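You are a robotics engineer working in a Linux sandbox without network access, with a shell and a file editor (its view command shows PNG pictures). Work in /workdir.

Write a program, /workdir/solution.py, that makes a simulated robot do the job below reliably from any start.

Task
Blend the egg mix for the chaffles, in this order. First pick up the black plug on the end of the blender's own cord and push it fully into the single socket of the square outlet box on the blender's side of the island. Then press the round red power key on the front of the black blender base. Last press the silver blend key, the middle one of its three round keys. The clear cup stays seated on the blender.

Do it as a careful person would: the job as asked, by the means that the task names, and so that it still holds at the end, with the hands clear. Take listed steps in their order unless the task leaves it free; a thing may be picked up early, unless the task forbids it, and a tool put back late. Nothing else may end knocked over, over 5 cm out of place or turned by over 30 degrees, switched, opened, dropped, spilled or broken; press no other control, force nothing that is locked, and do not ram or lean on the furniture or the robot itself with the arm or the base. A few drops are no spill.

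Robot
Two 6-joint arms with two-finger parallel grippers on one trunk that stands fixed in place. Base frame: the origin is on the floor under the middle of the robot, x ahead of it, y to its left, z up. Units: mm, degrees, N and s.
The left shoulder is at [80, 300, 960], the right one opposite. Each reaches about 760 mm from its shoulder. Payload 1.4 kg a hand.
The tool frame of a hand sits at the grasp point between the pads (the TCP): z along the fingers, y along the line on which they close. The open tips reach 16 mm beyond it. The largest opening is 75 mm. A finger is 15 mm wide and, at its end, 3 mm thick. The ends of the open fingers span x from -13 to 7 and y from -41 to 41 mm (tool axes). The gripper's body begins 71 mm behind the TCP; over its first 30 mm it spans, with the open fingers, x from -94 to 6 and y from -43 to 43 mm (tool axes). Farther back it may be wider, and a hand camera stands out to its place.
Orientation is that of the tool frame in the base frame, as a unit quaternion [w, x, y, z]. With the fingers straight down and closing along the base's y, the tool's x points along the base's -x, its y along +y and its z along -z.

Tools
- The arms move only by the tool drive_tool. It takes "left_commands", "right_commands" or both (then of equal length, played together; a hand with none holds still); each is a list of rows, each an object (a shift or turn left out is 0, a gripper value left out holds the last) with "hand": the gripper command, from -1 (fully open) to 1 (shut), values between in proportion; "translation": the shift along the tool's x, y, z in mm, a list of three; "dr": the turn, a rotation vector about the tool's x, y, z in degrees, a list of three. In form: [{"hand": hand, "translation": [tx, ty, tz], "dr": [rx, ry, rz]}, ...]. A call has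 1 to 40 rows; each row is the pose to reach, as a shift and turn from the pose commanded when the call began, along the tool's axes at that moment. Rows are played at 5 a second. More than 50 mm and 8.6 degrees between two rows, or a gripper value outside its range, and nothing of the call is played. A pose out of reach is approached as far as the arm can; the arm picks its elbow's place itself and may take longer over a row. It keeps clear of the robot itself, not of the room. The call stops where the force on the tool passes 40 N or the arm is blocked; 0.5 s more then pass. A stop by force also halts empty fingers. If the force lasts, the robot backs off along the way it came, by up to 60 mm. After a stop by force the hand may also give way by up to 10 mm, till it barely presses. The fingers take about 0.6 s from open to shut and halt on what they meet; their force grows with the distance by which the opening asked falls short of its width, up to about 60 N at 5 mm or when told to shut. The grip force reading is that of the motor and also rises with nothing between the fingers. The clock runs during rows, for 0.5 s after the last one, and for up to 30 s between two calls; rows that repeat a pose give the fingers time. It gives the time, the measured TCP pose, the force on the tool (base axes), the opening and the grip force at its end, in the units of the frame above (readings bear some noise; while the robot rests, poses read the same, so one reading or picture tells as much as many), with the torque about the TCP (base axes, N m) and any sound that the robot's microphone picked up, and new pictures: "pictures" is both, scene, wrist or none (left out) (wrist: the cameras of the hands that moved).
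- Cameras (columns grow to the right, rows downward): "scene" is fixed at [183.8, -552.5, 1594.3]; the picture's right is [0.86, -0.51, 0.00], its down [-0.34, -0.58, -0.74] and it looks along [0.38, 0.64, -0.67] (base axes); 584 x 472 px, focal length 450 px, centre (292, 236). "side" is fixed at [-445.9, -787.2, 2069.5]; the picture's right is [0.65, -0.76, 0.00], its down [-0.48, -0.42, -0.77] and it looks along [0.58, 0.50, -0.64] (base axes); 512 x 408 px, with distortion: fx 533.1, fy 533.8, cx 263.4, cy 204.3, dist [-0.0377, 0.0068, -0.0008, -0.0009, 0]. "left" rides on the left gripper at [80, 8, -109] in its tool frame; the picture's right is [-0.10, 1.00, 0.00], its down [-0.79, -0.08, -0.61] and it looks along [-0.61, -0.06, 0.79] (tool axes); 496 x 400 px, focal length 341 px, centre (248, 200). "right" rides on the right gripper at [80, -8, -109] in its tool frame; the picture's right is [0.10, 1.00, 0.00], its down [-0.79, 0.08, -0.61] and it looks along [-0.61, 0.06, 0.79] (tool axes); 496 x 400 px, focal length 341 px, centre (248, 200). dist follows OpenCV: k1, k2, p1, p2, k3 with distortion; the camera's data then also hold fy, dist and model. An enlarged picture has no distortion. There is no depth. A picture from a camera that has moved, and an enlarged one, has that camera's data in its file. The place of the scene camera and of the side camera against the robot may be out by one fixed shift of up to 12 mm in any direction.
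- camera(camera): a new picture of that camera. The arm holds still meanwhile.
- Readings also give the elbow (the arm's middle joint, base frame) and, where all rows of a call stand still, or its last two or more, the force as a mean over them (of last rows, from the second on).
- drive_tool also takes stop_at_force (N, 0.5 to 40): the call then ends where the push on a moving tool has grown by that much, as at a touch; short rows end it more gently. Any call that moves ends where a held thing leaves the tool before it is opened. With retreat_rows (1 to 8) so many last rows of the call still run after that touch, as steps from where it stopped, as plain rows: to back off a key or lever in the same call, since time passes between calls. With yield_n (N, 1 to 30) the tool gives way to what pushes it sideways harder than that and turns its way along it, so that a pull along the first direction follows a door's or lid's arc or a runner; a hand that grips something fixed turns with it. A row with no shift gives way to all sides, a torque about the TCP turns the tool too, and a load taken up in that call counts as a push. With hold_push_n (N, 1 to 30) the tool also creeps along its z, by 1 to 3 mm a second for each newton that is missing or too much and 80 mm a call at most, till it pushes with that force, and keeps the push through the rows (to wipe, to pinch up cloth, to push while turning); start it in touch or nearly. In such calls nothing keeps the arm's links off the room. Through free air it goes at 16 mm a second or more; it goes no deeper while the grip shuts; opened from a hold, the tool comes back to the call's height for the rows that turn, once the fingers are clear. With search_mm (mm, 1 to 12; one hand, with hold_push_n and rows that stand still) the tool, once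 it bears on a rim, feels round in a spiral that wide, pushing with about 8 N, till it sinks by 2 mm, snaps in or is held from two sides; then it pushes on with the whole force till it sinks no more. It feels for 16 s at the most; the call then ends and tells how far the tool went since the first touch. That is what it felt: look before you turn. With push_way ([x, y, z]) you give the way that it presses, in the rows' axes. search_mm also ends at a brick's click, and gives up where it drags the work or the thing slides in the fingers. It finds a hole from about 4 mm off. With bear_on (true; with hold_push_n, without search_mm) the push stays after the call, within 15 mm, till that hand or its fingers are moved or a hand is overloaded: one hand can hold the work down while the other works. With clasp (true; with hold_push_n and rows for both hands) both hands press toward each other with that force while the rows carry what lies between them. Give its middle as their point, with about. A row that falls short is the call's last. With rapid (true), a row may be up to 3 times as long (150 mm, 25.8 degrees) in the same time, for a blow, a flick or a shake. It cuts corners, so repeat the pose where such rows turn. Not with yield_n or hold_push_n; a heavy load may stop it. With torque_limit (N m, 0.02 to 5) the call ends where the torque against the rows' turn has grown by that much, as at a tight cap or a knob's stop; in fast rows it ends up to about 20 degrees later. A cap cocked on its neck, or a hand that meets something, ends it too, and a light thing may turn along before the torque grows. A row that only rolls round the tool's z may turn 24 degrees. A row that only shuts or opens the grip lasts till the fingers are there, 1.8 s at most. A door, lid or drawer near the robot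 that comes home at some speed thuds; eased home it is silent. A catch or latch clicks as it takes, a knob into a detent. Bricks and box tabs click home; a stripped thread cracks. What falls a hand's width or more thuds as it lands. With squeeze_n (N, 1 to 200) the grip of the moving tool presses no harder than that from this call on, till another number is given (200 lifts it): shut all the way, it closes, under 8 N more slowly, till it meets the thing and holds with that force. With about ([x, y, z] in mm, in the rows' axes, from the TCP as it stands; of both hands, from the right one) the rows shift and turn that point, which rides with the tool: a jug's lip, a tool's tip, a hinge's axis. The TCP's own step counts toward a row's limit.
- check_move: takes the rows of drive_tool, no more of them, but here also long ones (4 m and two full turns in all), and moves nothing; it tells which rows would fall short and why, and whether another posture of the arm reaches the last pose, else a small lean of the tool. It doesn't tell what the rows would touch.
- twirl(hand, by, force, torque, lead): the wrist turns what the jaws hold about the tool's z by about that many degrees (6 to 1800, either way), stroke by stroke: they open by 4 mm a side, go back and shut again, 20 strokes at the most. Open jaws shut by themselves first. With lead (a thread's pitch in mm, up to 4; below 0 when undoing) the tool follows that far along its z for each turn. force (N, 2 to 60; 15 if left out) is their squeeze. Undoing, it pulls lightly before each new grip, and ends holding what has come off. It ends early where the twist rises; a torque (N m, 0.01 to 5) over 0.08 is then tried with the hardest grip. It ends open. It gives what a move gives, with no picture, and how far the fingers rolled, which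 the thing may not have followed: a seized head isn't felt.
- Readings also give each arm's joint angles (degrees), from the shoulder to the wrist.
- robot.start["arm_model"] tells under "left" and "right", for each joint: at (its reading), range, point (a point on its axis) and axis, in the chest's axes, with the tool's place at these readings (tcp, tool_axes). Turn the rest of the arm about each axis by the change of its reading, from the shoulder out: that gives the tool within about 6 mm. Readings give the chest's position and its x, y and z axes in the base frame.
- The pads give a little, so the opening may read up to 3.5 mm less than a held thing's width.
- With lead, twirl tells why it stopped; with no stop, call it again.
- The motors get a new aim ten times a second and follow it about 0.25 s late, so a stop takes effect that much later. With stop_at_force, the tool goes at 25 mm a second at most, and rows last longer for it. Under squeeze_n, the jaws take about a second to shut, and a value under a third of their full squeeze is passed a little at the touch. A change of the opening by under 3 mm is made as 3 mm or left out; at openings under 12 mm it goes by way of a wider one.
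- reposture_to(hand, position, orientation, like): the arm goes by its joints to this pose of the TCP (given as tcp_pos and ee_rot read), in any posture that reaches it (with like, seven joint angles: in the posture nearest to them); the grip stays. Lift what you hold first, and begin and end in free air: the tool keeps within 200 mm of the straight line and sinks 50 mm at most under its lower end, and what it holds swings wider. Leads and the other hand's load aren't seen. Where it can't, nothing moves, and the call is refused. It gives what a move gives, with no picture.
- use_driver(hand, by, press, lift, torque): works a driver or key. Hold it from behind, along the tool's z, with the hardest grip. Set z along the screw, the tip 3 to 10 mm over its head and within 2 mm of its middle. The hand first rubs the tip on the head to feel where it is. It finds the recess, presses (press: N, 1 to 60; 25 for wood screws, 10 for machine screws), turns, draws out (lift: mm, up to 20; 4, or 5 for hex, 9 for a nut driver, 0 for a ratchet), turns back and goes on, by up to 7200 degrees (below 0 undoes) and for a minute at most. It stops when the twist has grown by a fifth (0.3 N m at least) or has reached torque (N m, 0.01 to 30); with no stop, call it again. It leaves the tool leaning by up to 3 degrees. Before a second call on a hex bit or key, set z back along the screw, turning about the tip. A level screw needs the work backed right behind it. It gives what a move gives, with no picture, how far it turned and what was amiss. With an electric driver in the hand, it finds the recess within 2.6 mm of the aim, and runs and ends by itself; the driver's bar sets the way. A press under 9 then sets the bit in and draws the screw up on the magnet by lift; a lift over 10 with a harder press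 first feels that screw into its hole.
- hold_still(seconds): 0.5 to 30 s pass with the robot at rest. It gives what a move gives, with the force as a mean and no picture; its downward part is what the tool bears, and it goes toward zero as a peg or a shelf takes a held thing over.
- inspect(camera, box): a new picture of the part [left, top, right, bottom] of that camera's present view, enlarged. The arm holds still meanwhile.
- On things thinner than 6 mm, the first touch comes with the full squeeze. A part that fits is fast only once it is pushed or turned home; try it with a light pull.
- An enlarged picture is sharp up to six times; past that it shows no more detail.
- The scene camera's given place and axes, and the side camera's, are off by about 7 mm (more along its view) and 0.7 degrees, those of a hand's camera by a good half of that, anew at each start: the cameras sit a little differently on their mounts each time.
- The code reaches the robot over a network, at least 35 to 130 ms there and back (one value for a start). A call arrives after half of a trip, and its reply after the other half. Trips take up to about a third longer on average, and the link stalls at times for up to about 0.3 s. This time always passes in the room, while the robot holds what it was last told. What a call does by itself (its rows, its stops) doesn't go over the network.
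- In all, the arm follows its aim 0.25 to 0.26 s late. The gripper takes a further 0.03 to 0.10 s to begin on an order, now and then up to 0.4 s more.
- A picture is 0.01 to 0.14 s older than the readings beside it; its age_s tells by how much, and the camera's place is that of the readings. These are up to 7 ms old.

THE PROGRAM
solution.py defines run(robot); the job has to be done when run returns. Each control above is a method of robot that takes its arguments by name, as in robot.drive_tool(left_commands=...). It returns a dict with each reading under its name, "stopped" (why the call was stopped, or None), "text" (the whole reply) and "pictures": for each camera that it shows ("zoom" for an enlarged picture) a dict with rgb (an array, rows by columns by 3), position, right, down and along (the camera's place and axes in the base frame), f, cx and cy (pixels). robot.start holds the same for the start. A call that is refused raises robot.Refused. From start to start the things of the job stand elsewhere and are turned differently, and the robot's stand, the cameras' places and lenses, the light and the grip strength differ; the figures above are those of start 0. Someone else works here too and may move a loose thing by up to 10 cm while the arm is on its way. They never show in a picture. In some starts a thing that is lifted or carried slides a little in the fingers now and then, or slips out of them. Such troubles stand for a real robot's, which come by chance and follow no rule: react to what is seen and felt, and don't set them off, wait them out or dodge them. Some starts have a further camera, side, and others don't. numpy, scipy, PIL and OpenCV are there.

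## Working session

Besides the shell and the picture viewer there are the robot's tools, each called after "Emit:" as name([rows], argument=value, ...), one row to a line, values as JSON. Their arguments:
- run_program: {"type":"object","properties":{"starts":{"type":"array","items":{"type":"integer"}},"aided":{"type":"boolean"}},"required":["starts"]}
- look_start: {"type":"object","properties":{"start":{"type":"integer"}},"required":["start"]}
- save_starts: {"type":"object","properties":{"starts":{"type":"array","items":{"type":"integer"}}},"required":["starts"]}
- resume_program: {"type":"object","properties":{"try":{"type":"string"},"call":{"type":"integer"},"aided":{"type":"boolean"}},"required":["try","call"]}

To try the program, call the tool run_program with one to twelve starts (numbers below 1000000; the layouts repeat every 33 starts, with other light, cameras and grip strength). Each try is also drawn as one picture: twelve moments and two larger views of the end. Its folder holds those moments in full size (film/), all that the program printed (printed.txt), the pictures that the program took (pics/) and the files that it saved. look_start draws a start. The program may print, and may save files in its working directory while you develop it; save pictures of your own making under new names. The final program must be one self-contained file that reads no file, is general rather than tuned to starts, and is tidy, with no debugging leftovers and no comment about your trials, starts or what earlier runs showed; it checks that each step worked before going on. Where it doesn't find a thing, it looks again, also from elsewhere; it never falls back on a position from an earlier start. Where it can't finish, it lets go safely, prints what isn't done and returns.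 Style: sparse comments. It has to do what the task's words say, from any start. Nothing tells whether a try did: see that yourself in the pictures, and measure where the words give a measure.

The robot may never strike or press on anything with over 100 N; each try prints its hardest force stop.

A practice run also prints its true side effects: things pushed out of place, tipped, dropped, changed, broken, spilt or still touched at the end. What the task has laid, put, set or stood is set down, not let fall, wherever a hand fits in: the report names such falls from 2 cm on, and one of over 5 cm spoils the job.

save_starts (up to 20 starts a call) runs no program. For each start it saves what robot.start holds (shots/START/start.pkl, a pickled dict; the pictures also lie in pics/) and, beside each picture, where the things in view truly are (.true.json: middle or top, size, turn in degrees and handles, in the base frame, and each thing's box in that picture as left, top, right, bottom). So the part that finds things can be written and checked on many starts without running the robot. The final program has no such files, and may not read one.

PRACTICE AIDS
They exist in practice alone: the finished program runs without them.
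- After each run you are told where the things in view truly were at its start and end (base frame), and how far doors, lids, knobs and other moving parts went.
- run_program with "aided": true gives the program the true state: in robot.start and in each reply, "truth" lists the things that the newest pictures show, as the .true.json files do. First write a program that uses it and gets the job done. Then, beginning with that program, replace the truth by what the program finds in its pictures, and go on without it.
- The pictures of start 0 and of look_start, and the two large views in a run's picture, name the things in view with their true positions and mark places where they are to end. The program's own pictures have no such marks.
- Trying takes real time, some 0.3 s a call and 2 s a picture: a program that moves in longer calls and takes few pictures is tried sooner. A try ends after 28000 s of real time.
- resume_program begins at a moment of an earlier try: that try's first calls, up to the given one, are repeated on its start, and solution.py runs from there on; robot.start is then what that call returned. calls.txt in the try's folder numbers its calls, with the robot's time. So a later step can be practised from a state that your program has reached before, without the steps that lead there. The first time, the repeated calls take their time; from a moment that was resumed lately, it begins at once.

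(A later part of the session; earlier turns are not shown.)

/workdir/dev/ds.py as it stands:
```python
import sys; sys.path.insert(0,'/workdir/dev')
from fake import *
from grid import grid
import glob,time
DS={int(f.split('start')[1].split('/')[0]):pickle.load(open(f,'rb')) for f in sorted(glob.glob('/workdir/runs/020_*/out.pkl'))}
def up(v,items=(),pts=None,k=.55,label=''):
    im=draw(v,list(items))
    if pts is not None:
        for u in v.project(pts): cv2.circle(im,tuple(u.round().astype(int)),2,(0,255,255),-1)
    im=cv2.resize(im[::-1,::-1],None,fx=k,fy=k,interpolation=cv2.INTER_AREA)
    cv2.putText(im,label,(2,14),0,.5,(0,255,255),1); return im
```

```bash
cd /workdir; cat src/a_geom.py src/b_shape.py src/cc_things.py src/e_find.py
```

```text
"""Plug the blender in, then press its power key and its blend key."""
import functools
import itertools

import cv2
import numpy as np
from numpy.lib.stride_tricks import sliding_window_view
from numpy.linalg import inv, norm
from scipy.spatial import ConvexHull
from scipy.spatial.transform import Rotation

X, Y, Z = np.eye(3)


# ---------------------------------------------------------------- geometry

def unit(v):
    return v / (norm(v, axis=-1, keepdims=True) + 1e-12)


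def rot(degrees):
    degrees = np.array(degrees, float)
    return Rotation.from_rotvec(degrees.reshape(-1, 3), degrees=True).as_matrix().reshape(degrees.shape + (3,))


def turn_of(R):
    return Rotation.from_matrix(R[..., :3, :3].reshape(-1, 3, 3)).as_rotvec(degrees=True).reshape(R.shape[:-2] + (3,))


def pose(at=(0, 0, 0), R=np.eye(3)):
    T = np.zeros(np.broadcast_shapes(np.shape(at)[:-1], R.shape[:-2]) + (4, 4))
    T[..., :3, :3], T[..., :3, 3], T[..., 3, 3] = R, at, 1
    return T


def apply(T, points):
    """One pose on many points, or many poses on one point."""
    return np.asarray(points, float) @ T[..., :3, :3].swapaxes(-1, -2) + T[..., :3, 3]


def placed(R, point, at):
    """The pose with axes R whose own point lies at a place."""
    return pose(at - R @ point, R)


def nudged(T, shift=(0, 0, 0), turn=(0, 0, 0)):
    return pose(T[..., :3, 3] + shift, rot(turn) @ T[..., :3, :3])


def backed(T, back, up=0):
    return nudged(T, Z * up - T[..., :3, 2] * back)


def offset(A, B):
    """Shift (mm) and turn (degrees) that take pose A to pose B, in base axes."""
    return np.concatenate([(B - A)[..., :3, 3], turn_of(B @ inv(A))], -1)


def gap(A, B):
    d = offset(A, B)
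    return norm(d[:3]), norm(d[3:])


def heading(v):
    return np.degrees(np.arctan2(v[..., 1], v[..., 0]))


def level(azimuth):
    return rot(Z * azimuth) @ X


def pointing(azimuth, tilt, roll=0):
    """Hand axes with the fingers raised by tilt from straight down, toward azimuth."""
    turn = np.multiply.outer
    return rot(turn(azimuth, Z)) @ rot(turn(tilt, -Y)) @ np.diag([-1.0, 1.0, -1.0]) @ rot(turn(roll, Z))


def combinations(*values):
    return np.array(list(itertools.product(*values)), float).T


# ------------------------------------------------------------------ shapes

def ring(z, a, b, r, at=(0, 0), steps=5):
    """A rounded rectangle with half sides a and b at height z."""
    r = min(r, a, b)
    angle = np.linspace(0, np.pi / 2, steps)
    quarter = np.c_[a - r + r * np.cos(angle), b - r + r * np.sin(angle)]
    xy = np.vstack([quarter * s for s in ((1, 1), (-1, 1), (-1, -1), (1, -1))]) + at
    return np.c_[xy, np.full(len(xy), z)]


def loft(*sections, **options):
    return np.vstack([ring(*s, **options) for s in sections])


def loop(points):
    points = np.asarray(points, float)
    return np.stack([points, np.roll(points, -1, 0)], 1)


def oblong(x, y, a, b):
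    return loop([(x - a, y - b, 0), (x + a, y - b, 0), (x + a, y + b, 0), (x - a, y + b, 0)])


def circle(x, y, r, z=0):
    angle = np.arange(32) * np.pi / 16
    return loop(np.c_[x + r * np.cos(angle), y + r * np.sin(angle), np.full(32, z)])


def spread(segments, step):
    """Evenly spaced points on a list of segments, with their directions."""
    along = segments[:, 1] - segments[:, 0]
    length = norm(along, axis=1)
    ends = np.cumsum(length)
    s = np.arange(step / 2, ends[-1], step)
    i = np.searchsorted(ends, s)
    tangent = along[i] / length[i, None]
    return segments[i, 1] - tangent * (ends[i] - s)[:, None], tangent, i


class Shape:
    """A union of convex pieces, with marks: (segments, the way their face looks).

    A light shape is brighter than what lies round it and than its marks. Its outline below floor is left out.
    """

    def __init__(self, pieces, marks=(), step=1.5, contrast=0.001, light=False, floor=-np.inf):
        hulls = [ConvexHull(p) for p in pieces]
        self.pieces = [h.points[h.vertices] for h in hulls]
        planes = [np.unique(h.equations.round(5), axis=0) for h in hulls]
        self.planes = np.vstack(planes)
        self.first = np.cumsum([0] + [len(p) for p in planes[:-1]])
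        self.marks = [(spread(m, step)[:2], face) for m, face in marks]
        self.step, self.contrast, self.light, self.floor = step, contrast, light, floor
        corners = np.vstack(self.pieces)
        self.middle = (corners.min(0) + corners.max(0)) / 2
        self.radius = norm(corners - self.middle, axis=1).max()
        self.corners = corners
        self.sketches = {}

    def skin(self):
        """Points on the surface, for tests of clearance."""
        edges = np.vstack([piece[ConvexHull(piece).simplices[:, :2]] for piece in self.pieces])
        return np.vstack([self.corners, spread(edges, 25)[0]])

    def depth(self, eye, points):
        """How far before each point its ray from the eye enters the shape (-inf: a miss)."""
        rays = points - eye
        reach = norm(rays, axis=1)
        slope = (rays / reach[:, None]) @ self.planes[:, :3].T
        t = -(self.planes[:, :3] @ eye + self.planes[:, 3]) / np.where(slope == 0, 1e-12, slope)
        enter = np.maximum.reduceat(np.where(slope < 0, t, 0), self.first, axis=1)
        leave = np.minimum.reduceat(np.where(slope >= 0, t, np.inf), self.first, axis=1)
        return reach - np.where(enter < leave, enter, np.inf).min(1)

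    def distance(self, points):
        """A lower bound on each point's distance from the shape; below 0 inside it."""
        d = points @ self.planes[:, :3].T + self.planes[:, 3]
        return np.maximum.reduceat(d, self.first, axis=1).min(1)

    def outline(self, eye):
        """Points of the visible edges, as seen from eye, with their outward normals."""
        ahead = unit(self.middle - eye)
        right = unit(np.cross(ahead, np.eye(3)[np.argmin(abs(ahead))]))
        axes = np.stack([right, np.cross(ahead, right), ahead], 1)
        reach = norm(self.middle - eye)
        segments = []
        for piece in self.pieces:
            seen = (piece - eye) @ axes
            flat = (seen[:, :2] / seen[:, 2:] * reach).astype(np.float32)
            segments.append(loop(piece[cv2.convexHull(flat, returnPoints=False)[:, 0]]))
        points, tangent, _ = spread(np.vstack(segments), self.step)
        across = np.cross(tangent, unit(points - eye))
        normals = unit(across)
        keep = (self.depth(eye, points + 0.3 * normals) < -2) & (points[:, 2] > self.floor)
        keep &= np.random.default_rng(0).random(len(points)) < norm(across, axis=1)
        found = [(points[keep], normals[keep])]
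        for (points, tangent), face in self.marks:
            rays = unit(points - eye)
            keep = (rays @ face < -0.15) & (self.depth(eye, points) < 2)
            found.append((points[keep], unit(np.cross(tangent, rays))[keep]))
        return [np.vstack(part) for part in zip(*found)]

    def sketch(self, toward, edges=64, fills=16):
        """A fixed number of outline points and inner points for a way of looking."""
        key = tuple(np.round(toward * 9).astype(int))
        if key not in self.sketches:
            ahead = unit(np.array(key, float))
            eye = self.middle - ahead * 8 * self.radius
            points, normals = self.outline(eye)
            pick = np.linspace(0, len(points) - 1, edges).astype(int)
            inner = points - normals * self.radius * 0.12
            deep = np.ones(len(inner), bool)
            for side in (np.cross(normals, ahead), -np.cross(normals, ahead), -normals):
                deep &= np.isfinite(self.depth(eye, inner + side * self.radius * 0.1))
            inner = np.vstack([inner[deep], self.middle])
            inner = inner[np.linspace(0, len(inner) - 1, fills).astype(int)]
            self.sketches[key] = points[pick], normals[pick], inner
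        return self.sketches[key]


# ------------------------------------------------------------------ things

def plug_shape():
    """Origin: the middle of the face that bears the pins. z: toward the cord. x: the way the cord bends."""
    pieces = [loft((0, 15, 9, 4.4), (1, 16, 10, 5.4), (7.6, 16, 10, 5.4), (13.7, 13.5, 9.9, 4.9)),
              loft((13.7, 13.5, 9.9, 4.9), (27.9, 14, 10.2, 5.4), (36, 6.6, 7, 5)),
              loft((36, 6, 6, 6), (48, 3.9, 3.9, 3.9))]
    for side in (-1, 1):
        pieces.append(loft((0, 2.4, 2.4, 2.4), (-17, 2.4, 2.4, 2.4), (-19, 1.2, 1.2, 1.2), at=(9.5 * side, 0), steps=4))
        pieces.append(loft((0, 0.75, 3.2, 0), (-12, 0.75, 3.2, 0), at=(6.35 * side, 0), steps=1))
    return Shape(pieces, step=1.0)


def socket_shape():
    """Origin: the middle of the plate's top. x: from slot to slot. y: toward the earth hole."""
    arc = np.linspace(0, np.pi / 2, 5)
    top = [(2.5 * np.sin(t) - 3, 39.5 + r, 39.5 + r, r) for t, r in zip(arc, 2.5 * np.cos(arc))]
    marks = [oblong(6.35, 0, 1.15, 4.45), oblong(-6.35, 0, 1.15, 3.45), circle(0, 11.9, 2.5),
             circle(0, 0, 17.8), circle(0, 0, 17.3)[:, ::-1]]
    for y in (-30, 30):
        marks += [circle(0, y, 3), oblong(0, y, 2.8, 0.4)]
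    groove = np.array([[(36, -40.5, -8.4), (-36, -40.5, -8.4)]])
    marks = [(np.vstack(marks), Z)] + [(groove @ R.T, -R[:, 1]) for R in rot(np.outer(range(0, 360, 90), Z))]
    return Shape([loft((-45, 42, 42, 2.5), *top, steps=4)], marks, 1.2, 0.004, light=True, floor=-6)


def panel_shape():
    """Origin: the face of the middle key. x: to the right. z: out of the panel."""
    keys = [loft((-4, 10.7, 10.7, 10.7), (0, 10.7, 10.7, 10.7), at=(x, 0), steps=7) for x in (-36, 0, 36)]
    marks = [oblong(0, 33.3, 21.8, 9.3), oblong(0, 18.3, 54.4, 45.4), oblong(0, 18.3, 53.6, 44.6)]
    return Shape(keys, [(np.vstack(marks) - Z * 4, Z)], 1.5, 0.004)


def finger_shape(width, margin=0):
    """Both fingers in the tool frame."""
    sections = [(16, -3.5, 5.3, 2), (-12.5, -25.9, 6, 7.5), (-53, -49, 7, 24), (-72, -55, 7, 28)]
    pieces = []
    for side in (-1, 1):
        rings = [[(x, side * (width / 2 + y), z + margin) for x, thick in ((back - margin, 2), (front + margin, t))
                  for y in (-margin, thick + margin)] for z, back, front, t in sections]
        pieces += [np.vstack(rings[:2]), np.vstack(rings[1:])]
    return Shape(pieces, step=1.0, contrast=0.003, floor=-40)


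@functools.lru_cache
def hand_shape(width):
    """Fingers, palm, wrist and camera in the tool frame."""
    wrist = loft((-90, 34, 34, 34), (-210, 38, 38, 38), at=(-44, 0), steps=3)
    camera = apply(pose([84, 0, -116], rot(Y * -37.6)), loft((-14, 14, 21, 0), (14, 14, 21, 0), steps=1))
    bar = loft((-122, 48, 13, 0), (-108, 48, 13, 0), at=(36, 0), steps=1)
    palm = loft((-66, 49, 50, 0), (-100, 49, 50, 0), at=(-43, 0), steps=1)
    return Shape(finger_shape(width).pieces + [palm, wrist, camera, bar])


@functools.lru_cache
def resting_poses():
    """The plug on its pins, leaning and lying, at every turn, over the origin."""
    turns = [rot(Z * turn) for turn in range(0, 180, 15)]
    for lean, spin in itertools.product((23, 45, 68, 92), (0, 45, 90, 135)):
        count = int(24 * np.sin(np.radians(lean)) ** 0.5)
        turns += [rot(Z * turn * 360 / count) @ rot(X * lean) @ rot(Z * spin) for turn in range(count)]
    R = np.array(turns)
    return pose(np.c_[-R[:, :2] @ PLUG.middle, -(R[:, 2] @ PLUG.corners.T).min(1)], R)


PLUG, SOCKET, PANEL = plug_shape(), socket_shape(), panel_shape()
PALM = Shape([loft((-62, 52, 50, 5), (-150, 52, 50, 5), at=(-43, 0))])
BLENDER = Shape([loft((0, 93, 114, 20), (212, 76, 80, 20)), loft((212, 55, 55, 55), (380, 55, 55, 55), at=(0, 20))])
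OUTLET = Shape([loft((-45, 56, 56, 8), (8, 56, 56, 8))])      # the socket's box, with room to spare
WORKTOP = 914
PLATE_HEIGHT, KEY_HEIGHT = 45, 103        # above the worktop
PANEL_SLOPE = rot(X * 66.4)
BASE_BEHIND_KEYS = 94
PIN_TIPS, WAIST, NECK = -19 * Z, 19 * Z, 44 * Z       # in the plug's frame
HALF_TURN = pose(R=rot(Z * 180))
PAD, FINGERTIP = np.array([-1, 0, 9.0]), np.array([1, 0, 16.0])


# ----------------------------------------------------------------- finding

def find_socket(arm):
    """Look for the socket from where the hand stands; its level top also corrects the hand's pose."""
    for guess in white_squares(arm.look()):
        view = arm.zoom(guess[:3, 3], 150)
        turns = [nudged(guess, turn=Z * (quarter + t)) for quarter in range(0, 360, 90) for t in (-5, 0, 5)]
        poses = [P for T in turns for P in around(view, T, (-25, -12, 0, 12, 25))]
        score, seen = locate(view, SOCKET, poses, 16, tries=8)
        seen = max((fit([view], SOCKET, seen @ pose(R=rot(Z * t)), (3, 2), blur=(0.7, 0.4, 0.2))[0] for t in range(0, 360, 90)),
                   key=lambda T: quality(view, SOCKET, T))
        dbg('socket', score, quality(view, SOCKET, seen), seen[:3, 3], turn_of(seen))  #DBG
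        if quality(view, SOCKET, seen) > 0.55:
            return set_level(arm, seen, np.eye(3), PLATE_HEIGHT, 0.5)


def find_panel(arm):
    """Look for the three keys from where the hand stands."""
    for place in red_discs(arm.look()):
        facing = heading(place - (arm.pose @ arm.mount)[:3, 3]) - 90
        view = arm.zoom(place + level(facing) * 30 + Z * 15, 150)
        place = min(red_discs(view), key=lambda p: norm(p - place), default=place)
        turns = [pose(place, rot(Z * (facing + t)) @ PANEL_SLOPE) @ pose(X * 36) for t in range(-60, 61, 10)]
        poses = [P for T in turns for P in around(view, T, range(-30, 31, 10))]
        score, seen = locate(view, PANEL, poses, 12, (15, 5), tries=8)
        dbg('panel', score, seen[:3, 3], turn_of(seen @ pose(R=PANEL_SLOPE.T)))  #DBG
        if score > 0.75:
            return set_level(arm, seen, PANEL_SLOPE, KEY_HEIGHT, 1.5)


def set_level(arm, seen, slope, height, doubt):
    """Correct the hand's pose by a thing that stands on the worktop, and give that thing's pose."""
    def ideal(T):
        return pose([*T[:2, 3], WORKTOP + height], rot(Z * heading(T[:3, 0])) @ slope)

    return ideal(arm.correct(seen, ideal(seen), [1e3, 1e3, 3, doubt, doubt, 1e3]) @ seen)


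def side_on(view, T):
    """1 where the plug is seen from its side, 0 where from an end."""
    return norm(np.cross(T[..., :3, 2], unit(T[..., :3, 3] - view.eye)), axis=-1)


def plug_guesses(view, middle, blender):
    """The likeliest resting poses of the plug near a place on the worktop."""
    ranked = []
    pitch = 36 * view.f / norm(middle - view.eye)
    for pixel in itertools.product(*(np.arange(pitch / 2, n, pitch) for n in view.size)):
        place = view.on_level(pixel, WORKTOP + 25)
        if norm(place - middle) < 260 and BLENDER.distance(apply(inv(blender), [place]))[0] > -15:
            poses = nudged(resting_poses(), place - Z * 25)
            scores, poses = scan(view, PLUG, poses[side_on(view, poses) > 0.6], 19, 1.5)
            ranked += [(scores[i], poses[i]) for i in np.argsort(-scores)[:3]]
    fits = [fit([view], PLUG, T, (15, 8))[0] for _, T in sorted(ranked, key=lambda r: -r[0])[:16]]
    return [(likeness(view, PLUG, T), T) for T in fits if side_on(view, T) > 0.5]


def follow(view, shape, T, span=10, trust=(8, 4), enough=0.75, judge=quality):
    """Fit a shape that is expected near T; gives (score, pose)."""
    near = fit([view], shape, T, trust)[0]
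    found = [(judge(view, shape, near) if gap(T, near)[1] < 3 * trust[1] else 0.0, near)]
    if found[0][0] < enough:
        poses = around(view, T, (-span, 0, span), (trust[1], 2 * trust[1]))
        found.append(locate(view, shape, poses, span, trust, judge=judge))
    return max(found, key=lambda f: f[0])


def cord_evidence(view, points, ways):
    """How much a picture looks like the cord at these points, running these ways."""
    maps = view.evidence(1, PLUG.contrast)
    sideways = np.cross(ways, unit(points - view.eye))
    pixels = view.project(points)
    across = view.project(points + unit(sideways)) - pixels
    kind = np.round(np.arctan2(across[:, 1], across[:, 0]) * 8 / np.pi).astype(int) % 8
    shifts = np.add.outer([-3, 3, 0], [0, -1.3, 1.3])[..., None, None]
    u, v = np.moveaxis(np.clip((pixels + across * shifts).round().astype(int), 0, view.size - 1), -1, 0)
    a, b = maps[kind, v[:2], u[:2]] / 100
    strength = (a + b + 2 * np.minimum(a, b)) / 4 + 0.003 * maps[8, v[2], u[2]] - [[0], [0.04], [0.04]]
    sure = view.shows(points) * np.minimum(1, 1.5 * norm(sideways, axis=1))
    return 0.25 + (strength.max(0) - 0.25) * sure


def trace_cord(views, plugs, count=26, step=6):
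    """Follow the cord from the plug, which each view sees at its own pose.

    Gives points in the plug's frame, and the evidence for each.
    """
    bends = np.array([(x, y, 0) for x in range(-24, 25, 6) for y in range(-24, 25, 6) if np.hypot(x, y) < 26])
    change = norm(bends - bends[:, None], axis=2)
    cost = 0.05 * (norm(bends, axis=1) / 24) ** 2 + 0.02 * (change / 6) ** 2
    options, turns = np.argsort(change, 1)[:, :13], rot(bends)
    paths, axes, scores, last = np.array([[[0, 0, 48, 1.0]]]), np.eye(3)[None], np.zeros(1), np.array([len(bends) // 2])
    for _ in range(count):
        parent, bend = np.repeat(np.arange(len(paths)), 13), options[last].ravel()
        axes = axes[parent] @ turns[bend]
        ways = axes[:, :, 2]
        ends = paths[parent, -1, :3] + step * ways
        seen = np.mean([[cord_evidence(view, apply(T, ends - ways * back), ways @ T[:3, :3].T) for back in (1, 4)]
                        for view, T in zip(views, plugs)], 1)
        gain = (seen.mean(0) + seen.min(0)) / 2
        scores = scores[parent] + gain - cost[last[parent], bend]
        order = np.argsort(-scores)
        best = order[np.sort(np.unique(np.c_[ends / 2.5, ways * 5][order].round(), axis=0, return_index=True)[1])[:500]]
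        paths = np.concatenate([paths[parent[best]], np.c_[ends, gain][best, None]], 1)
        axes, scores, last = axes[best], scores[best], bend[best]
    return paths[0, 1:, :3], paths[0, 1:, 3]


def match_plug(views, guess):
    """Fit the plug near a guess in the views of two hands, whose poses agree only roughly.

    Gives how well it matches, and its pose as each view sees it.
    """
    found = [locate(view, PLUG, around(view, guess, (-20, 0, 20), (6,)), 28, (10, 5), judge=likeness) for view in views]
    best = max(found, key=lambda f: f[0])[1]
    own = [T if gap(T, best)[0] < 22 else follow(view, PLUG, best, 10, judge=likeness)[1]
           for view, (_, T) in zip(views, found)]
    own = fit(views, PLUG, best, (30, 15), [(7, 2.5)] * len(views), own, blur=(1.2, 0.7, 0.4))[1]
    return [likeness(view, PLUG, T) for view, T in zip(views, own)], own


def read_display(view, panel):
    """Which parts of the blender's display are lit."""
    x, y = np.meshgrid(np.arange(-20.5, 20.5, 0.33), np.arange(25.3, 41.3, 0.33))
    pixels = view.project(apply(panel, np.stack([x, y, np.full_like(x, -4)], -1))).astype(np.float32)
    shade = cv2.remap(view.rgb, pixels, None, cv2.INTER_LINEAR).mean(2)
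    dark, bright = np.percentile(shade, (15, 90))
    return (shade > dark + max(50, 0.6 * (bright - dark))).astype(np.uint8)


def display_differs(a, b):
    near = np.ones((5, 5), np.uint8)
    return (a > cv2.dilate(b, near)).mean() + (b > cv2.dilate(a, near)).mean() > 0.012
```

```bash
cd /workdir; cat src/c_view.py; cat dev/devsol.py; cat dev/sm.sh; cat dev/build.py; ls dev
```

```text
# ---------------------------------------------------------------- pictures

def frame_of(picture):
    axes = np.stack([picture[k] for k in ('right', 'down', 'along')], 1)
    return pose(picture['position'], Rotation.from_matrix(axes).as_matrix())


class View:
    """A picture and its camera. hiders: (shape, pose) pairs that stand in the way."""

    def __init__(self, picture, frame=None, hiders=()):
        self.rgb = picture['rgb']
        self.size = np.array(self.rgb.shape[1::-1])
        self.f = float(picture['f'])
        self.centre = np.array([picture['cx'], picture['cy']]) - 0.5
        self.frame = frame_of(picture) if frame is None else frame
        self.hiders = list(hiders)
        self.tone = cv2.GaussianBlur(np.sqrt(self.rgb / np.float32(255) + 0.01), (0, 0), 0.6)
        fine = self.tone - cv2.GaussianBlur(self.tone, (0, 0), 2)
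        self.rough = np.sqrt(sum((cv2.Sobel(fine, -1, *d) / 8) ** 2 for d in ((1, 0), (0, 1))).mean(2))
        # The level of noise and texture that an edge has to stand out from.
        self.grain = cv2.medianBlur(np.clip(self.rough * 8000, 4, 255).astype(np.uint8), 31) / np.float32(8000)
        r, _, b = np.moveaxis(cv2.blur(self.tone, (5, 5)), 2, 0)
        smooth = 1 / (1 + (cv2.blur(self.rough, (5, 5)) / (2 * np.percentile(self.grain, 10))) ** 2)
        self.plain = smooth - np.clip((r - b) / (r + b) * 10 - 1.5, 0, 1)
        self.maps = {}

    @property
    def eye(self):
        return self.frame[:3, 3]

    def shift(self, T):
        self.frame = T @ self.frame
        self.hiders = [(shape, T @ place) for shape, place in self.hiders]

    def project(self, points):
        seen = apply(inv(self.frame), points)
        return seen[..., :2] / np.maximum(seen[..., 2:], 1) * self.f + self.centre

    def ray(self, pixel):
        flat = (np.asarray(pixel, float) - self.centre) / self.f
        return unit(np.concatenate([flat, np.ones_like(flat[..., :1])], -1) @ self.frame[:3, :3].T)

    def on_level(self, pixel, z):
        ray = self.ray(pixel)
        return self.eye + ray * (z - self.eye[2]) / np.minimum(ray[..., 2:], -1e-3)

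    def shows(self, points, margin=4):
        pixels = self.project(points)
        seen = ((pixels > margin) & (pixels < self.size - margin)).all(1)
        for shape, place in self.hiders:
            back = inv(place)
            seen &= shape.depth(apply(back, self.eye), apply(back, points)) < 0
        return seen

    def profiles(self, pixels, normals, reach, shape):
        """Strength (0 to 1) of a sharp edge at each pixel's distance along the normals."""
        across = np.arange(-reach - 5, reach + 6)[None, None, :, None]
        along = np.arange(-3, 4)[None, :, None, None]
        n = normals[:, None, None]
        grid = (pixels[:, None, None] + across * n + along * n[..., ::-1] * [1, -1]).astype(np.float32)
        grid = grid.reshape(len(pixels), -1, 2)
        line = cv2.remap(self.tone, grid, None, cv2.INTER_LINEAR, borderMode=cv2.BORDER_REPLICATE)
        line = line.reshape(len(pixels), 7, -1, 3).mean(1)
        slope = (line[:, 2:] - line[:, :-2]) / 2
        sharp = slope[:, 4:-4] - (slope[:, 1:-7] + slope[:, 7:-1]) / 2
        sharp = np.where(sharp * slope[:, 4:-4] > 0, np.minimum(abs(sharp), abs(slope[:, 4:-4])), 0)
        power = (sharp ** 2).mean(2)
        if shape.light:
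            power *= slope[:, 4:-4].sum(2) < 0
        around = cv2.dilate(power, np.ones((1, 5), np.uint8))
        u, v = pixels.round().astype(int).T
        return power / (around + (1.5 * self.grain[v, u, None]) ** 2 + shape.contrast ** 2)

    def evidence(self, cell, contrast):
        """Coarse maps of edges, one for each of 8 directions, and a last one of smooth grey."""
        if (cell, contrast) not in self.maps:
            size = tuple(int(n) for n in self.size // cell)
            pool = np.ones((2 * cell + 1,) * 2, np.uint8)
            floor = (2 * self.grain) ** 2 + contrast ** 2
            v, u = np.mgrid[-8:9, -8:9].astype(np.float32)
            maps = []
            for angle in np.arange(8) * np.pi / 8:
                n, t = u * np.cos(angle) + v * np.sin(angle), v * np.cos(angle) - u * np.sin(angle)
                narrow, wide = (n * np.exp(-0.5 * ((n / s) ** 2 + (t / 2.5) ** 2)) for s in (0.7, 2.2))
                kernel = narrow / (narrow * n).sum() - wide / (wide * n).sum()
                power = (cv2.filter2D(self.tone, -1, kernel.astype(np.float32)) ** 2).mean(2)
                maps.append(cv2.dilate(power / (power + floor), pool))
            usual = cv2.blur(np.mean(maps, 0), (9 * cell,) * 2)
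            maps = [m - 0.5 * usual for m in maps]
            maps.append(self.plain)
            maps = [m[cell // 2::cell, cell // 2::cell][:size[1], :size[0]] for m in maps]
            self.maps[cell, contrast] = np.clip(np.array(maps) * 100, -100, 100).astype(np.int8)
        return self.maps[cell, contrast]


def edge_terms(view, shape, T, reach):
    """Edge profiles along the shape's outline, and how a change of pose moves each point."""
    points, normals = shape.outline(apply(inv(T), view.eye))
    points, normals = apply(T, points), normals @ T[:3, :3].T
    seen = view.shows(points)
    share = seen.mean()
    points, normals = points[seen], normals[seen]
    if len(points) < 12:
        return None
    pixels = view.project(points)
    tangent = view.project(points + 0.1 * np.cross(normals, unit(points - view.eye))) - pixels
    flat = unit(tangent[:, ::-1] * [1, -1])
    scale = ((view.project(points + 0.1 * normals) - pixels) * flat).sum(1) * 10
    flat, scale = flat * np.sign(scale)[:, None], abs(scale)
    lever = np.cross(points - T[:3, 3], normals) * np.pi / 180
    return view.profiles(pixels, flat, reach, shape), np.c_[normals, lever] * scale[:, None], share


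def support(view, shape, T):
    """Mean edge strength on the visible outline, and the share of it that is visible."""
    terms = edge_terms(view, shape, T, 1)
    return (0.0, 0.0) if terms is None else (terms[0].max(1).mean(), terms[2])


def fit(views, shape, T, trust=(20, 10), slack=None, start=None, blur=(2, 1.2, 0.7, 0.4, 0.2)):
    """Fit a shape's pose to the edges in several views.

    trust: how far (mm, degrees) the pose may lie from T; slack: the same for what each
    view sees, from the common pose. Returns the common pose and each view's own.
    """
    def weight(sigma):
        sigma = np.asarray(sigma, float)
        return np.diag(1 / (np.repeat(sigma, 3) if len(sigma) == 2 else sigma) ** 2)

    prior, count = T, len(views)
    own = [S.copy() for S in start or [T] * count]
    slack = [weight(s) for s in slack or [(0.02, 0.02)] * count]
    for width in blur:
        terms = []
        for view, S in zip(views, own):
            sigma = max(0.8, width * view.f / norm(S[:3, 3] - view.eye))
            reach = int(2.5 * sigma + 2)
            terms.append((edge_terms(view, shape, S, reach), sigma, np.arange(-reach, reach + 1)))
        step = np.zeros((count + 1, 6))
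        for _ in range(5):
            A, b = np.zeros((count + 1, 6, count + 1, 6)), np.zeros((count + 1, 6))
            A[0, :, 0] += weight(trust)
            b[0] += weight(trust) @ offset(T, prior)
            for i, (found, sigma, s) in enumerate(terms, 1):
                W, apart = slack[i - 1], offset(T, own[i - 1])
                A[0, :, 0] += W
                A[i, :, i] += W
                A[0, :, i] -= W
                A[i, :, 0] -= W
                b[0] += W @ apart
                b[i] -= W @ apart
                if found is not None:
                    strength, J, _ = found
                    near = strength ** 2 * np.exp(-0.5 * ((s - (J @ step[i])[:, None]) / sigma) ** 2)
                    mass = near.sum(1) + 1e-9
                    w = mass / (mass + 0.25) / (sigma ** 2 + 1)
                    A[i, :, i] += J.T @ (J * w[:, None])
                    b[i] += J.T @ (w * (near @ s) / mass)
            step = np.linalg.solve(A.reshape(b.size, -1), b.ravel()).reshape(-1, 6)
        T, *own = [nudged(S, d[:3], d[3:]) for S, d in zip([T] + own, step)]
    return T, own


def scan(view, shape, poses, span, grain=1.0):
    """Slide each pose across the picture by up to span mm; gives scores and the best places."""
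    poses = np.array(poses)
    middles = poses[:, :3, :3] @ shape.middle + poses[:, :3, 3]
    scale = view.f / max(60, np.median((middles - view.eye) @ view.frame[:3, 2]))
    cell = max(1, round(grain * scale))
    half = int(np.ceil(span * scale / cell))
    side = 2 * half + 1
    maps = np.pad(view.evidence(cell, shape.contrast), ((0, 0), (side, side), (side, side)))
    windows = sliding_window_view(maps, (side, side), axis=(1, 2))
    towards = np.einsum('nji,nj->ni', poses[:, :3, :3], unit(middles - view.eye))
    edge, normal, fill = (np.array(part) @ poses[:, :3, :3].transpose(0, 2, 1)
                          for part in zip(*map(shape.sketch, towards)))
    points = np.concatenate([edge, fill], 1) + poses[:, None, :3, 3]
    pixels = view.project(points)
    count = edge.shape[1]
    tangent = np.cross(normal, unit(points[:, :count] - view.eye))
    du, dv = np.moveaxis(view.project(points[:, :count] + tangent) - pixels[:, :count], 2, 0)
    kind = np.full(points.shape[:2], 8)
    kind[:, :count] = np.round(np.arctan2(du, -dv) * 8 / np.pi).astype(int) % 8
    corner = np.clip((pixels + 0.5) // cell + side - half, 0, np.array(windows.shape[2:0:-1]) - 1).astype(int)
    scores, places = [], []
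    for i in range(0, len(poses), 50):
        total = windows[kind[i:i + 50], corner[i:i + 50, :, 1], corner[i:i + 50, :, 0]]
        total = total.sum(1, dtype=np.int16).reshape(len(total), -1)
        scores.append(total.max(1) / (100 * kind.shape[1]))
        places.append(total.argmax(1))
    slide = (np.stack(np.divmod(np.concatenate(places), side)[::-1], 1) - half) * cell
    reach = norm(middles - view.eye, axis=1, keepdims=True)
    poses[:, :3, 3] += view.eye + view.ray(view.project(middles) + slide) * reach - middles
    return np.concatenate(scores), poses


def quality(view, shape, T):
    """Edge support, marked down where much of the outline is out of sight."""
    strength, share = support(view, shape, T)
    return strength * min(1, 0.4 + share)


def likeness(view, shape, T):
    """Like quality, but the inside has to be smooth and grey too."""
    inner = apply(T, shape.sketch(T[:3, :3].T @ unit(apply(T, shape.middle) - view.eye))[2])
    inner = inner[view.shows(inner)]
    if len(inner) < 4:
        return 0.0
    u, v = view.project(inner).round().astype(int).T
    return quality(view, shape, T) - 0.5 * max(0, 0.6 - view.plain[v, u].mean())


def locate(view, shape, poses, span, trust=(10, 4), tries=6, judge=quality):
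    """The best fit near any of the poses, as (score, pose)."""
    scores, places = scan(view, shape, poses, span)
    found = [(0.0, poses[0])]
    for i in np.argsort(-scores)[:tries]:
        T = fit([view], shape, places[i], trust)[0]
        if gap(places[i], T)[1] < 3 * trust[1]:
            found.append((judge(view, shape, T), T))
    return max(found, key=lambda f: f[0])


def around(view, T, depths=(0,), turns=()):
    """A pose, moved along the line of sight and turned about each axis."""
    ray = unit(T[:3, 3] - view.eye)
    turns = [np.zeros(3)] + [axis * t for t in turns for axis in (X, Y, Z, -X, -Y, -Z)]
    return [nudged(T, ray * d, turn) for d in depths for turn in turns]


def blobs(strength, levels, smallest):
    """Outlines of the patches above each level."""
    for threshold in levels:
        mask = cv2.morphologyEx((strength > threshold).astype(np.uint8), cv2.MORPH_OPEN, np.ones((3, 3)))
        for contour in cv2.findContours(mask, cv2.RETR_EXTERNAL, cv2.CHAIN_APPROX_NONE)[0]:
            if cv2.contourArea(contour) > smallest:
                yield contour[:, 0].astype(np.float32)


def distinct(ranked, apart, count):
    """The best of (score, pose) pairs that lie apart from one another."""
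    kept = []
    for score, T in sorted(ranked, key=lambda r: -r[0]):
        if all(norm(T[:3, 3] - K[:3, 3]) > apart for _, K in kept):
            kept.append((score, T))
            if len(kept) == count:
                break
    return kept


def white_squares(view):
    """Poses of what may be the socket's plate."""
    found = []
    for contour in blobs(view.rgb.min(2), range(60, 250, 15), 150):
        flat = view.on_level(contour, WORKTOP + PLATE_HEIGHT)[:, :2].astype(np.float32)
        middle, (a, b), angle = cv2.minAreaRect(flat)
        filled = cv2.contourArea(flat) / (a * b + 1)
        if 62 < min(a, b) and max(a, b) < 135 and filled > 0.7:
            score = filled - abs(np.log(a / 90)) - abs(np.log(b / 90))
            found.append((score, pose([*middle, WORKTOP + PLATE_HEIGHT], rot(Z * angle))))
    return [T for _, T in distinct(found, 40, 3)]


def red_discs(view):
    """Places of what may be the power key."""
    r, g, b = np.moveaxis(cv2.blur(view.rgb.astype(np.float32), (3, 3)), 2, 0)
    found = []
    for contour in blobs((r - 1.8 * g + 0.8 * b) / (r + 30), (0.14, 0.18, 0.22, 0.27, 0.33), 40):
        middle, (a, b), _ = cv2.fitEllipse(contour)
        filled = cv2.contourArea(contour) / (np.pi / 4 * a * b + 1)
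        place = view.eye + view.ray(middle) * view.f * 21 / (max(a, b) + 1)
        if 0.9 < filled < 1.1 and min(a, b) > 0.5 * max(a, b) and abs(place[2] - WORKTOP - KEY_HEIGHT) < 70:
            found.append((min(a, b) / max(a, b) - 5 * abs(1 - filled), pose(place)))
    return [T[:3, 3] for _, T in distinct(found, 60, 3)]
import sys; sys.path.insert(0,'/workdir/dev')
import core
run=core.main
#!/bin/bash
# sm.sh run start [from] [count]
grep -E "miss|MISSED|FAILED|give|take|shut|held|grasp|STOP|SHORT|pushed|entered|press" /workdir/runs/$1_start$2/dbg.txt | cut -c1-150 | sed 's/az roll skew slant girth spare room free worth//; s/   */ /g' | awk '{ if ($1=="miss") printf "%s", $2$3" "$4" "$5; else print "\n"$0 }' | grep -v '^$' | tail -n +${3:-1} | head -${4:-40}
import glob,re,sys
parts=[]
for f in sorted(glob.glob('/workdir/src/*.py')):
    t=''.join(l for l in open(f) if not l.rstrip().endswith('#DBG'))
    t=re.sub(r'(?m)^(\s+)reply = (arm\.play\(.*)$',lambda m:m.group(1)+m.group(2),t) if 'reply.get' not in t and 'reply[' not in t else t
    parts.append(t.strip('\n'))
s='\n\n\n'.join(parts)+'\n'
open(sys.argv[1] if len(sys.argv)>1 else '/workdir/solution.py','w').write(s)
print(len(s.splitlines()),'lines')
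__pycache__
build.py
cord0.py
cord1.py
core.py
data.py
devsol.py
ds.py
e1.py
e2.py
e3.py
e4.py
e5.py
ed.py
err.py
exp.py
fake.py
findplug.py
fingfit.py
grid.py
keyrect.py
kin.py
lib.py
mont.py
p1.py
p2.py
p3.py
pf.pkl
plugfit.py
prep.py
prep2.py
rec.py
sf.pkl
sh.py
sm.sh
sockfit.py
solution_v1.py
src_v1
src_v2
stiff.py
summ.py
survey.pkl
t1.py
t10.py
t11.py
t12.py
t13.py
t14.py
t15.py
t16.py
t17.py
t2.py
t20.py
t3.py
t4.py
t5.py
t6.py
t7.py
t8.py
t9.py
tune.py
```

```bash
cd /workdir; cat dev/core.py; cat dev/err.py; cat dev/t12.py; cat dev/ed.py; cat dev/sh.py
```

```text
import glob as _g, time as _t
_t0=_t.time()
def dbg(*a):
    import numpy as np
    print(*[round(float(x),2) if isinstance(x,(float,np.floating)) else x for x in a],file=DBGF,flush=True)
import sys; DBGF=sys.stdout
for _f in sorted(_g.glob('/workdir/src/*.py')): exec(compile(open(_f).read(),_f,'exec'))
np.set_printoptions(precision=1,suppress=True,linewidth=200)
import json,pickle
def pic(f):
    p=json.load(open(f[:-3]+'json')); p={k:np.array(v) for k,v in p.items()}; p['rgb']=cv2.imread(f)[:,:,::-1].copy(); return p
def draw(v,items,k=1,gamma=.7,crop=None):
    im=(255*(v.rgb[:,:,::-1]/255.)**gamma).astype(np.uint8)
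    if k!=1: im=cv2.resize(im,None,fx=k,fy=k,interpolation=cv2.INTER_CUBIC if k>1 else cv2.INTER_AREA)
    im=np.ascontiguousarray(im)
    for (sh,T),c in zip(items,[(0,255,0),(0,0,255),(255,255,0),(255,0,255),(0,255,255)]*9):
        P=apply(T,sh.outline(apply(inv(T),v.eye))[0]); s=v.shows(P) if not any(sh is h[0] for h in v.hiders) else np.ones(len(P),bool)
        for u in (v.project(P[s])+.5)*k-.5: cv2.circle(im,(int(round(u[0])),int(round(u[1]))),0 if k<2 else 1,c,-1)
    if crop:
        sh,T=items[0]; u=(v.project(apply(T,sh.middle))+.5)*k
        im=cv2.getRectSubPix(im,crop,(float(round(u[0]))+.5,float(round(u[1]))+.5))
    return im
def slim(v): return dict(rgb=v.rgb,f=v.f,cx=v.centre[0]+.5,cy=v.centre[1]+.5,frame=v.frame,hand=v.hiders[0][1] if v.hiders else None)
def fat(p,w=75): return View(p,p['frame'],[(finger_shape(w,1),p['hand']),(PALM,p['hand'])] if p['hand'] is not None else [])
KEPT=[]; SHOTS=[]
def keep(tag,view,**k): KEPT.append(dict(tag=tag,view=slim(view),width=75,truth=dict(ROBOT.truth),**k))
def tr(tag,job,plug=None,view=None,items=None,pts=None):
    T=job.robot.truth; t=T.get('blender plug'); s=''
    if tag=='survey' and t:
        s=f"S {job.socket[:2,3]-T['socket']['centre'][:2]} {heading(job.socket[:3,0]):.1f} K {job.panel[:2,3]-T['blend key']['handles'][0][:2]} {heading(job.panel[:3,0]):.1f}"
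    elif tag.startswith(('press','after')) and t: s=str([T[k]['now'] for k in('power key','blend key','pulse key') if k in T])
    elif tag.startswith(('panel','sock')): pass
    else:
        if plug is not None:
            c=apply(plug,Z*14.5); s=f"at {c} yaw {heading(plug[:3,0]):.0f} tilt {np.degrees(np.arccos(plug[2,2])):.0f}"
            if tag.startswith(('both','entered')): s=f"rel {apply(inv(job.socket),plug[:3,3])} yaw {heading(plug[:3,0])-heading(job.socket[:3,0]):.1f} lean {np.degrees(job.socket[:3,:3].T@plug[:3,2])[:2]}"
        if t:
            c=np.array(t['centre'])
            if tag.startswith(('both','entered')): c=rot(Z*45)@(c-T['socket']['centre']-Z*25.5)
            s+=f" | true {c} {t['yaw']} {t['tilt']}"
            if tag.startswith('see'):
                a=job.left if 'left' in tag else job.right
                s+=f" ERR {apply(plug,Z*14.5)-c} RAW {apply(a.reading@inv(a.pose)@plug,Z*14.5)-c} {desc(a.reading)}"
    dbg(f'{job.robot.clock:.0f}s',f'#{len(SHOTS)}' if view is not None else '',tag,s)
    if view is not None:
        im=draw(view,items or [(PLUG,plug)],k=.62)
        for u in ([] if pts is None else view.project(pts)*.62): cv2.circle(im,tuple(u.round().astype(int)),1,(0,255,255),-1)
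        im=im[::-1,::-1].copy(); cv2.putText(im,f'{len(SHOTS)} {tag[:24]}',(2,12),0,.42,(0,255,255),1); SHOTS.append(im)
        KEPT.append(dict(tag=tag,view=slim(view),plug=plug,items=[T_ for _,T_ in items or []],truth=dict(T),width=(job.left.width,job.right.width)))
def main(robot,body=None):
    global DBGF,ROBOT
    from rec import Rec
    from grid import grid
    DBGF=open('dbg.txt','w'); ROBOT=Rec(robot)
    try: (body or run)(ROBOT)
    finally:
        if SHOTS: grid(SHOTS[:48],'shots.png',6)
        pickle.dump(KEPT,open('kept.pkl','wb'))
        dbg('cpu',_t.process_time(),'real',_t.time()-_t0,'heard',ROBOT.heard)
def desc(T):
    az=heading(T[:3,2]); tilt=np.degrees(np.arccos(-T[2,2])); return np.array([az,tilt,turn_of(pointing(az,tilt).T@T[:3,:3])[2]]).round()
def resumed(robot,n):
    """a Job for a resumed try of start n"""
    now=robot.start; robot.start=pickle.load(open(f'/workdir/shots/{n}/start.pkl','rb'))
    job=Job(robot)
    for a in (job.left,job.right): a.read(now); a.aim=a.reading
    return job
import re,sys,glob,numpy as np
np.set_printoptions(precision=0,suppress=True,linewidth=200)
for f in sorted(glob.glob(f'/workdir/runs/{sys.argv[1]}_*/dbg.txt')):
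    last={}; print(f.split('/')[3])
    for l in open(f):
        m=re.search(r'see (left|right) (\S+).*ERR \[(.*?)\] RAW \[(.*?)\] \[(.*?)\]',l)
        if not m or float(m[2])<.7: continue
        e,r,d=(np.array(m[i].split(),float) for i in (3,4,5))
        if m[1] in last and abs(last[m[1]]-d).max()<25: continue
        last[m[1]]=d
        print('  ',m[1][0],d,'ERR',e,int(np.linalg.norm(e)),'RAW',r,int(np.linalg.norm(r)))
from ds import *
TR=pickle.load(open('/tmp/tr.pkl','rb'))
def chain(job,held):
    for k in range(3):
        if job.seatable(held,job.spin): print('  SEAT',twist(job.spun(job.seat,job.spin)).round()); return
        P=job.giving(held)
        if not P: print('  NO PLAN'); return
        pl,pins=P[0]; job.spin=job.spun(pl,job.spin)
        print('  give L',desc(pl@inv(held)),'R',desc(pl@pins),'cord',pl[:3,2],'hook',pl[:3,0],apply(inv(job.blender),pl[:3,3]).round(),len(P),'tw',twist(job.spin).round(),'pitch',np.degrees(np.arccos(pins[2,2])).round(),apply(pins,PAD)[2].round(1))
        _,pl,gr=job.taking(*job.meeting_poses(),pins,job.spin); job.spin=job.spun(pl,job.spin); held=inv(gr)
        print('  take L',desc(pl@gr),'R',desc(pl@pins),'cord',pl[:3,2],'hook',pl[:3,0],apply(inv(job.blender),pl[:3,3]).round(),girth(gr),'tw',twist(job.spin).round())
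if __name__=='__main__':
  job=fakejob(0)
  for n,e in DS.items():
    if sys.argv[1:] and str(n) not in sys.argv: continue
    job.socket,job.blender=e['socket'],e['blender']
    own,cord,ev=TR[n]; turn=HALF_TURN if cord[4,0]<0 else np.eye(4); sure=np.argmax(np.cumsum(ev-.27))+1
    plug=own[1]@turn; job.cord=apply(turn,cord[:sure]); plug[2,3]+=WORKTOP-apply(plug,PLUG.corners)[:,2].min()
    wrap=np.unwrap([0,*heading(job.cord[4:26])],period=360)[-1]; job.spin=job.spun(plug,Rotation.from_rotvec(-Z*np.clip(wrap,-140,140),degrees=True).as_quat())
    print('==',n,n%33,'hook',heading(plug[:3,0]).round(),'tilt',np.degrees(np.arccos(plug[2,2])).round(),sure); t0=time.time()
    g=job.grasp(plug); t1=time.time(); held=inv(g); across=held[:3,np.argmax(abs(held[1,:2]))] if girth(g)>15 else Y; sq=rot(np.degrees(np.cross(across,Y*np.sign(across[1])))); P=apply(g,PAD); held=placed(sq@held[:3,:3],P,PAD)
    chain(job,held); print('  %.1fs %.1fs'%(t1-t0,time.time()-t1))
def sub(f,a,b):
    f='/workdir/'+f if '/' in f else [g for g in __import__('glob').glob('/workdir/src/*.py') if g.split('/')[-1].startswith(f+'_')][0]
    t=open(f).read(); assert t.count(a)==1,(f,t.count(a),a); open(f,'w').write(t.replace(a,b))
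# sh.py run:start:i,j,k-l ...   montage of kept views
import sys; sys.path.insert(0,'/workdir/dev')
from core import *
from grid import grid
ims=[]; k=.62; cols=6
for a in sys.argv[1:]:
    if a.startswith('k='): k=float(a[2:]); cols=int(1860/(496*k)); continue
    r,n,idx=a.split(':'); K=[x for x in pickle.load(open(f'/workdir/runs/{r}_start{n}/kept.pkl','rb')) if 'plug' in x]
    for part in idx.split(','):
        lo,_,hi=part.partition('-')
        for i in range(int(lo),int(hi or lo)+1):
            if i>=len(K): break
            x=K[i]; v=fat(x['view']); v.hiders=[]
            items=[(PLUG,x['plug'])] if not x['items'] else list(zip([PLUG,SOCKET] if len(x['items'])==2 else [SOCKET if x['tag'].startswith('sock') else PANEL],x['items']))
            im=draw(v,items,k=k)[::-1,::-1].copy(); cv2.putText(im,f"{n}#{i} {x['tag'][:18]}",(2,12),0,.42,(0,255,255),1); ims.append(im)
grid(ims,'/workdir/view/a.png',cols)
```

```bash
cd /workdir; for s in 2 15 17; do echo "== $s"; dev/sm.sh 026 $s 1 60 | grep -vE "SHORT|press|^\["; done
```

```text
== 2
 grasp az -30 tilt 62 roll 0 at 19 skew 4 slant 64 girth 30 spare 66 room 9 free 19 sight 1.0 worth 7 twist 8
 grasp az -30 tilt 62 roll 0 at 19 skew 4 slant 66 girth 30 spare 68 room 7 free 20 sight 1.0 worth 6 twist 6
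 grasp az -30 tilt 62 roll 0 at 19 skew 3 slant 67 girth 30 spare 68 room 5 free 20 sight 1.0 worth 5 twist 7
50s shut 29.6 | true [596. 55. 947.] -121.0 5
 held [-0. -0.7 18.6] 69.1 [ 1. 0. -0.] twist 7.88
 give L [ -57. 81. -101.] R [ 55. 85. 100.] cord [ 0.6 0.8 -0.1] hook [-0.2 0. -1. ] pad -12.0 7
 held [ 0.4 0.6 18.6] 68.29 [ 1. 0. -0.] twist 17.22
STOP right stopped in row 3 (right hand): the force on the tool passed its limit at 40 N (the readings are from after the stop); the commanded pose is
STOP right stopped in row 2 (right hand): the force on the tool passed its limit at 40 N (the readings are from after the stop); the commanded pose is
STOP right stopped in row 2 (right hand): the force on the tool passed its limit at 40 N (the readings are from after the stop); the commanded pose is
81s shut 22.2 | true [ 571. 55. 1018.] -10.0 95
 held [ 0.2 -1.7 -9.5] -179.68 [-1. 0. 0.] twist 31.42
 take L [ -76. 60. -118.] R [55. 85. 40.] cord [ 0.6 0.8 -0.1] hook [ 0.6 -0.5 -0.6] [-167. -61. 123.] 20
 held [ 0.3 -0.6 -11.3] -179.24 [-1. 0. 0.] twist -44.6
STOP left stopped in row 2 (left hand): the force on the tool passed its limit at 40 N (the readings are from after the stop); the commanded pose is n
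112s shut 18.9 | true [543. 30. 999.] 134.0 102
 held [ 4.4 0.8 17.4] 57.16 [-0.1 1. 0. ] twist -54.87
142s entered rel [ 0.3 -1.1 11.4] yaw -0.1 lean [-0.2 0.5] | true [-0.7 0.7 12.5] 135.0 1
pushed 28 snap nan
== 15
 grasp az -14 tilt 58 roll -90 at 60 skew 0 slant 38 girth 9 spare 30 room 16 free 13 sight 0.9 worth -10 twist -196
 grasp az -14 tilt 58 roll -90 at 60 skew 0 slant 41 girth 9 spare 29 room 19 free 11 sight 0.9 worth -11 twist -199
 grasp az -14 tilt 58 roll -90 at 60 skew 1 slant 43 girth 9 spare 29 room 11 free 12 sight 0.9 worth -11 twist -201
44s shut 4.2 | true [601. 138. 930.] 35.0 65
 held [ 2.9 0.7 58.7] 42.76 [ 0.3 -1. -0.1] twist -192.94
 give L [ -67. 66. -144.] R [ 70. 100. 40.] cord [ 0.1 1. -0.2] hook [-0.8 0.2 0.6] pad -14.01 3
 held [ 3. 0.5 59. ] 41.55 [ 0.2 -1. -0. ] twist -185.61
73s shut 22.5 | true [ 575. 129. 1040.] -4.0 95
 held [-0. -1. -9.8] -158.03 [1. 0. 0.] twist -170.16
 take L [-46. 82. -96.] R [ 55. 85. 100.] cord [ 0.2 1. -0. ] hook [ 0.2 -0. 1. ] [-169. -61. 125.] 30
 held [-0. -1.6 -9.7] -156.77 [1. 0. 0.] twist -140.76
92s shut 29.4 | true [ 563. 85. 1051.] 136.0 87
 held [-0.3 0.9 17.8] 58.11 [-1. 0.1 0. ] twist -147.18
119s entered rel [-0.7 -0.1 11.6] yaw -0.5 lean [0.2 0.2] | true [ 0. 0. 12.5] 135.0 0
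pushed 28 snap -0.31
== 17
 grasp az -14 tilt 58 roll -90 at 59 skew 0 slant 23 girth 9 spare 32 room 16 free 14 sight 0.7 worth -9 twist -174
 grasp az -14 tilt 58 roll -90 at 59 skew 1 slant 20 girth 9 spare 33 room 16 free 14 sight 0.7 worth -10 twist -171
 grasp az -14 tilt 58 roll -90 at 59 skew 3 slant 20 girth 9 spare 32 room 18 free 14 sight 0.7 worth -11 twist -171
74s shut 4.9 | true [641. 163. 930.] 52.0 64
 held [ 7.2 -0.5 65.1] 15.12 [ 0.3 -0.9 -0.1] twist -176.75
 give L [-71. 77. -85.] R [ 85. 85. -20.] cord [-0.1 0.9 0.3] hook [-0.9 0.1 -0.3] pad -12.4 1
 held [ 8.8 -8.7 64.6] 12.4 [ 0.1 -1. -0.3] twist -227.89
MISSED the plug went out of sight
 give L [-63. 90. -2.] R [ 55. 100. 100.] cord [-0.6 0.7 0.2] hook [-0. 0.2 -1. ] pad -12.9 2
 held [ 0.1 0.3 67.5] 17.28 [ 0.3 -0.9 -0.4] twist 72.78
STOP right stopped in row 5 (right hand): the arm was blocked (hand on something outside); the commanded pose is now the measured one
STOP right stopped in row 3 (right hand): the arm was blocked (hand on something outside); the commanded pose is now the measured one
STOP right stopped in row 4 (right hand): the arm was blocked (hand on something outside); the commanded pose is now the measured one
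STOP right stopped in row 3 (right hand): the arm was blocked (hand on something outside); the commanded pose is now the measured one
STOP right stopped in row 3 (right hand): the arm was blocked (hand on something outside); the commanded pose is now the measured one
MISSED the plug gives way before the fingers
 give L [ -75. 80. -126.] R [85. 85. 20.] cord [0.2 0.9 0.3] hook [-0.9 0.1 0.3] pad -12.4 2
 held [-0.7 -0.1 72. ] 3.69 [ 0.5 -0.7 -0.5] twist 132.94
176s shut 22.4 | true [ 518. 116. 1044.] -14.0 61
 held [-0.1 1.4 -9.3] 155.46 [ 1. -0. 0.] twist 126.16
 take L [-43. 81. -97.] R [ 55. 85. -80.] cord [ 0.2 1. -0. ] hook [-0.2 0. -1. ] [-169. -62. 125.] 30
 held [ 0. 2.7 -9.7] 149.16 [ 1. -0. 0.] twist 52.44
197s shut 29.4 | true [ 596. 69. 1040.] 10.0 94
 held [ 0.5 -0.6 18.9] 59.54 [1. 0.1 0. ] twist 33.74
 give L [-42. 76. -98.] R [ 55. 85. 100.] cord [ 0.2 1. -0. ] hook [-0.2 0. -1. ] pad -14.01 7
```

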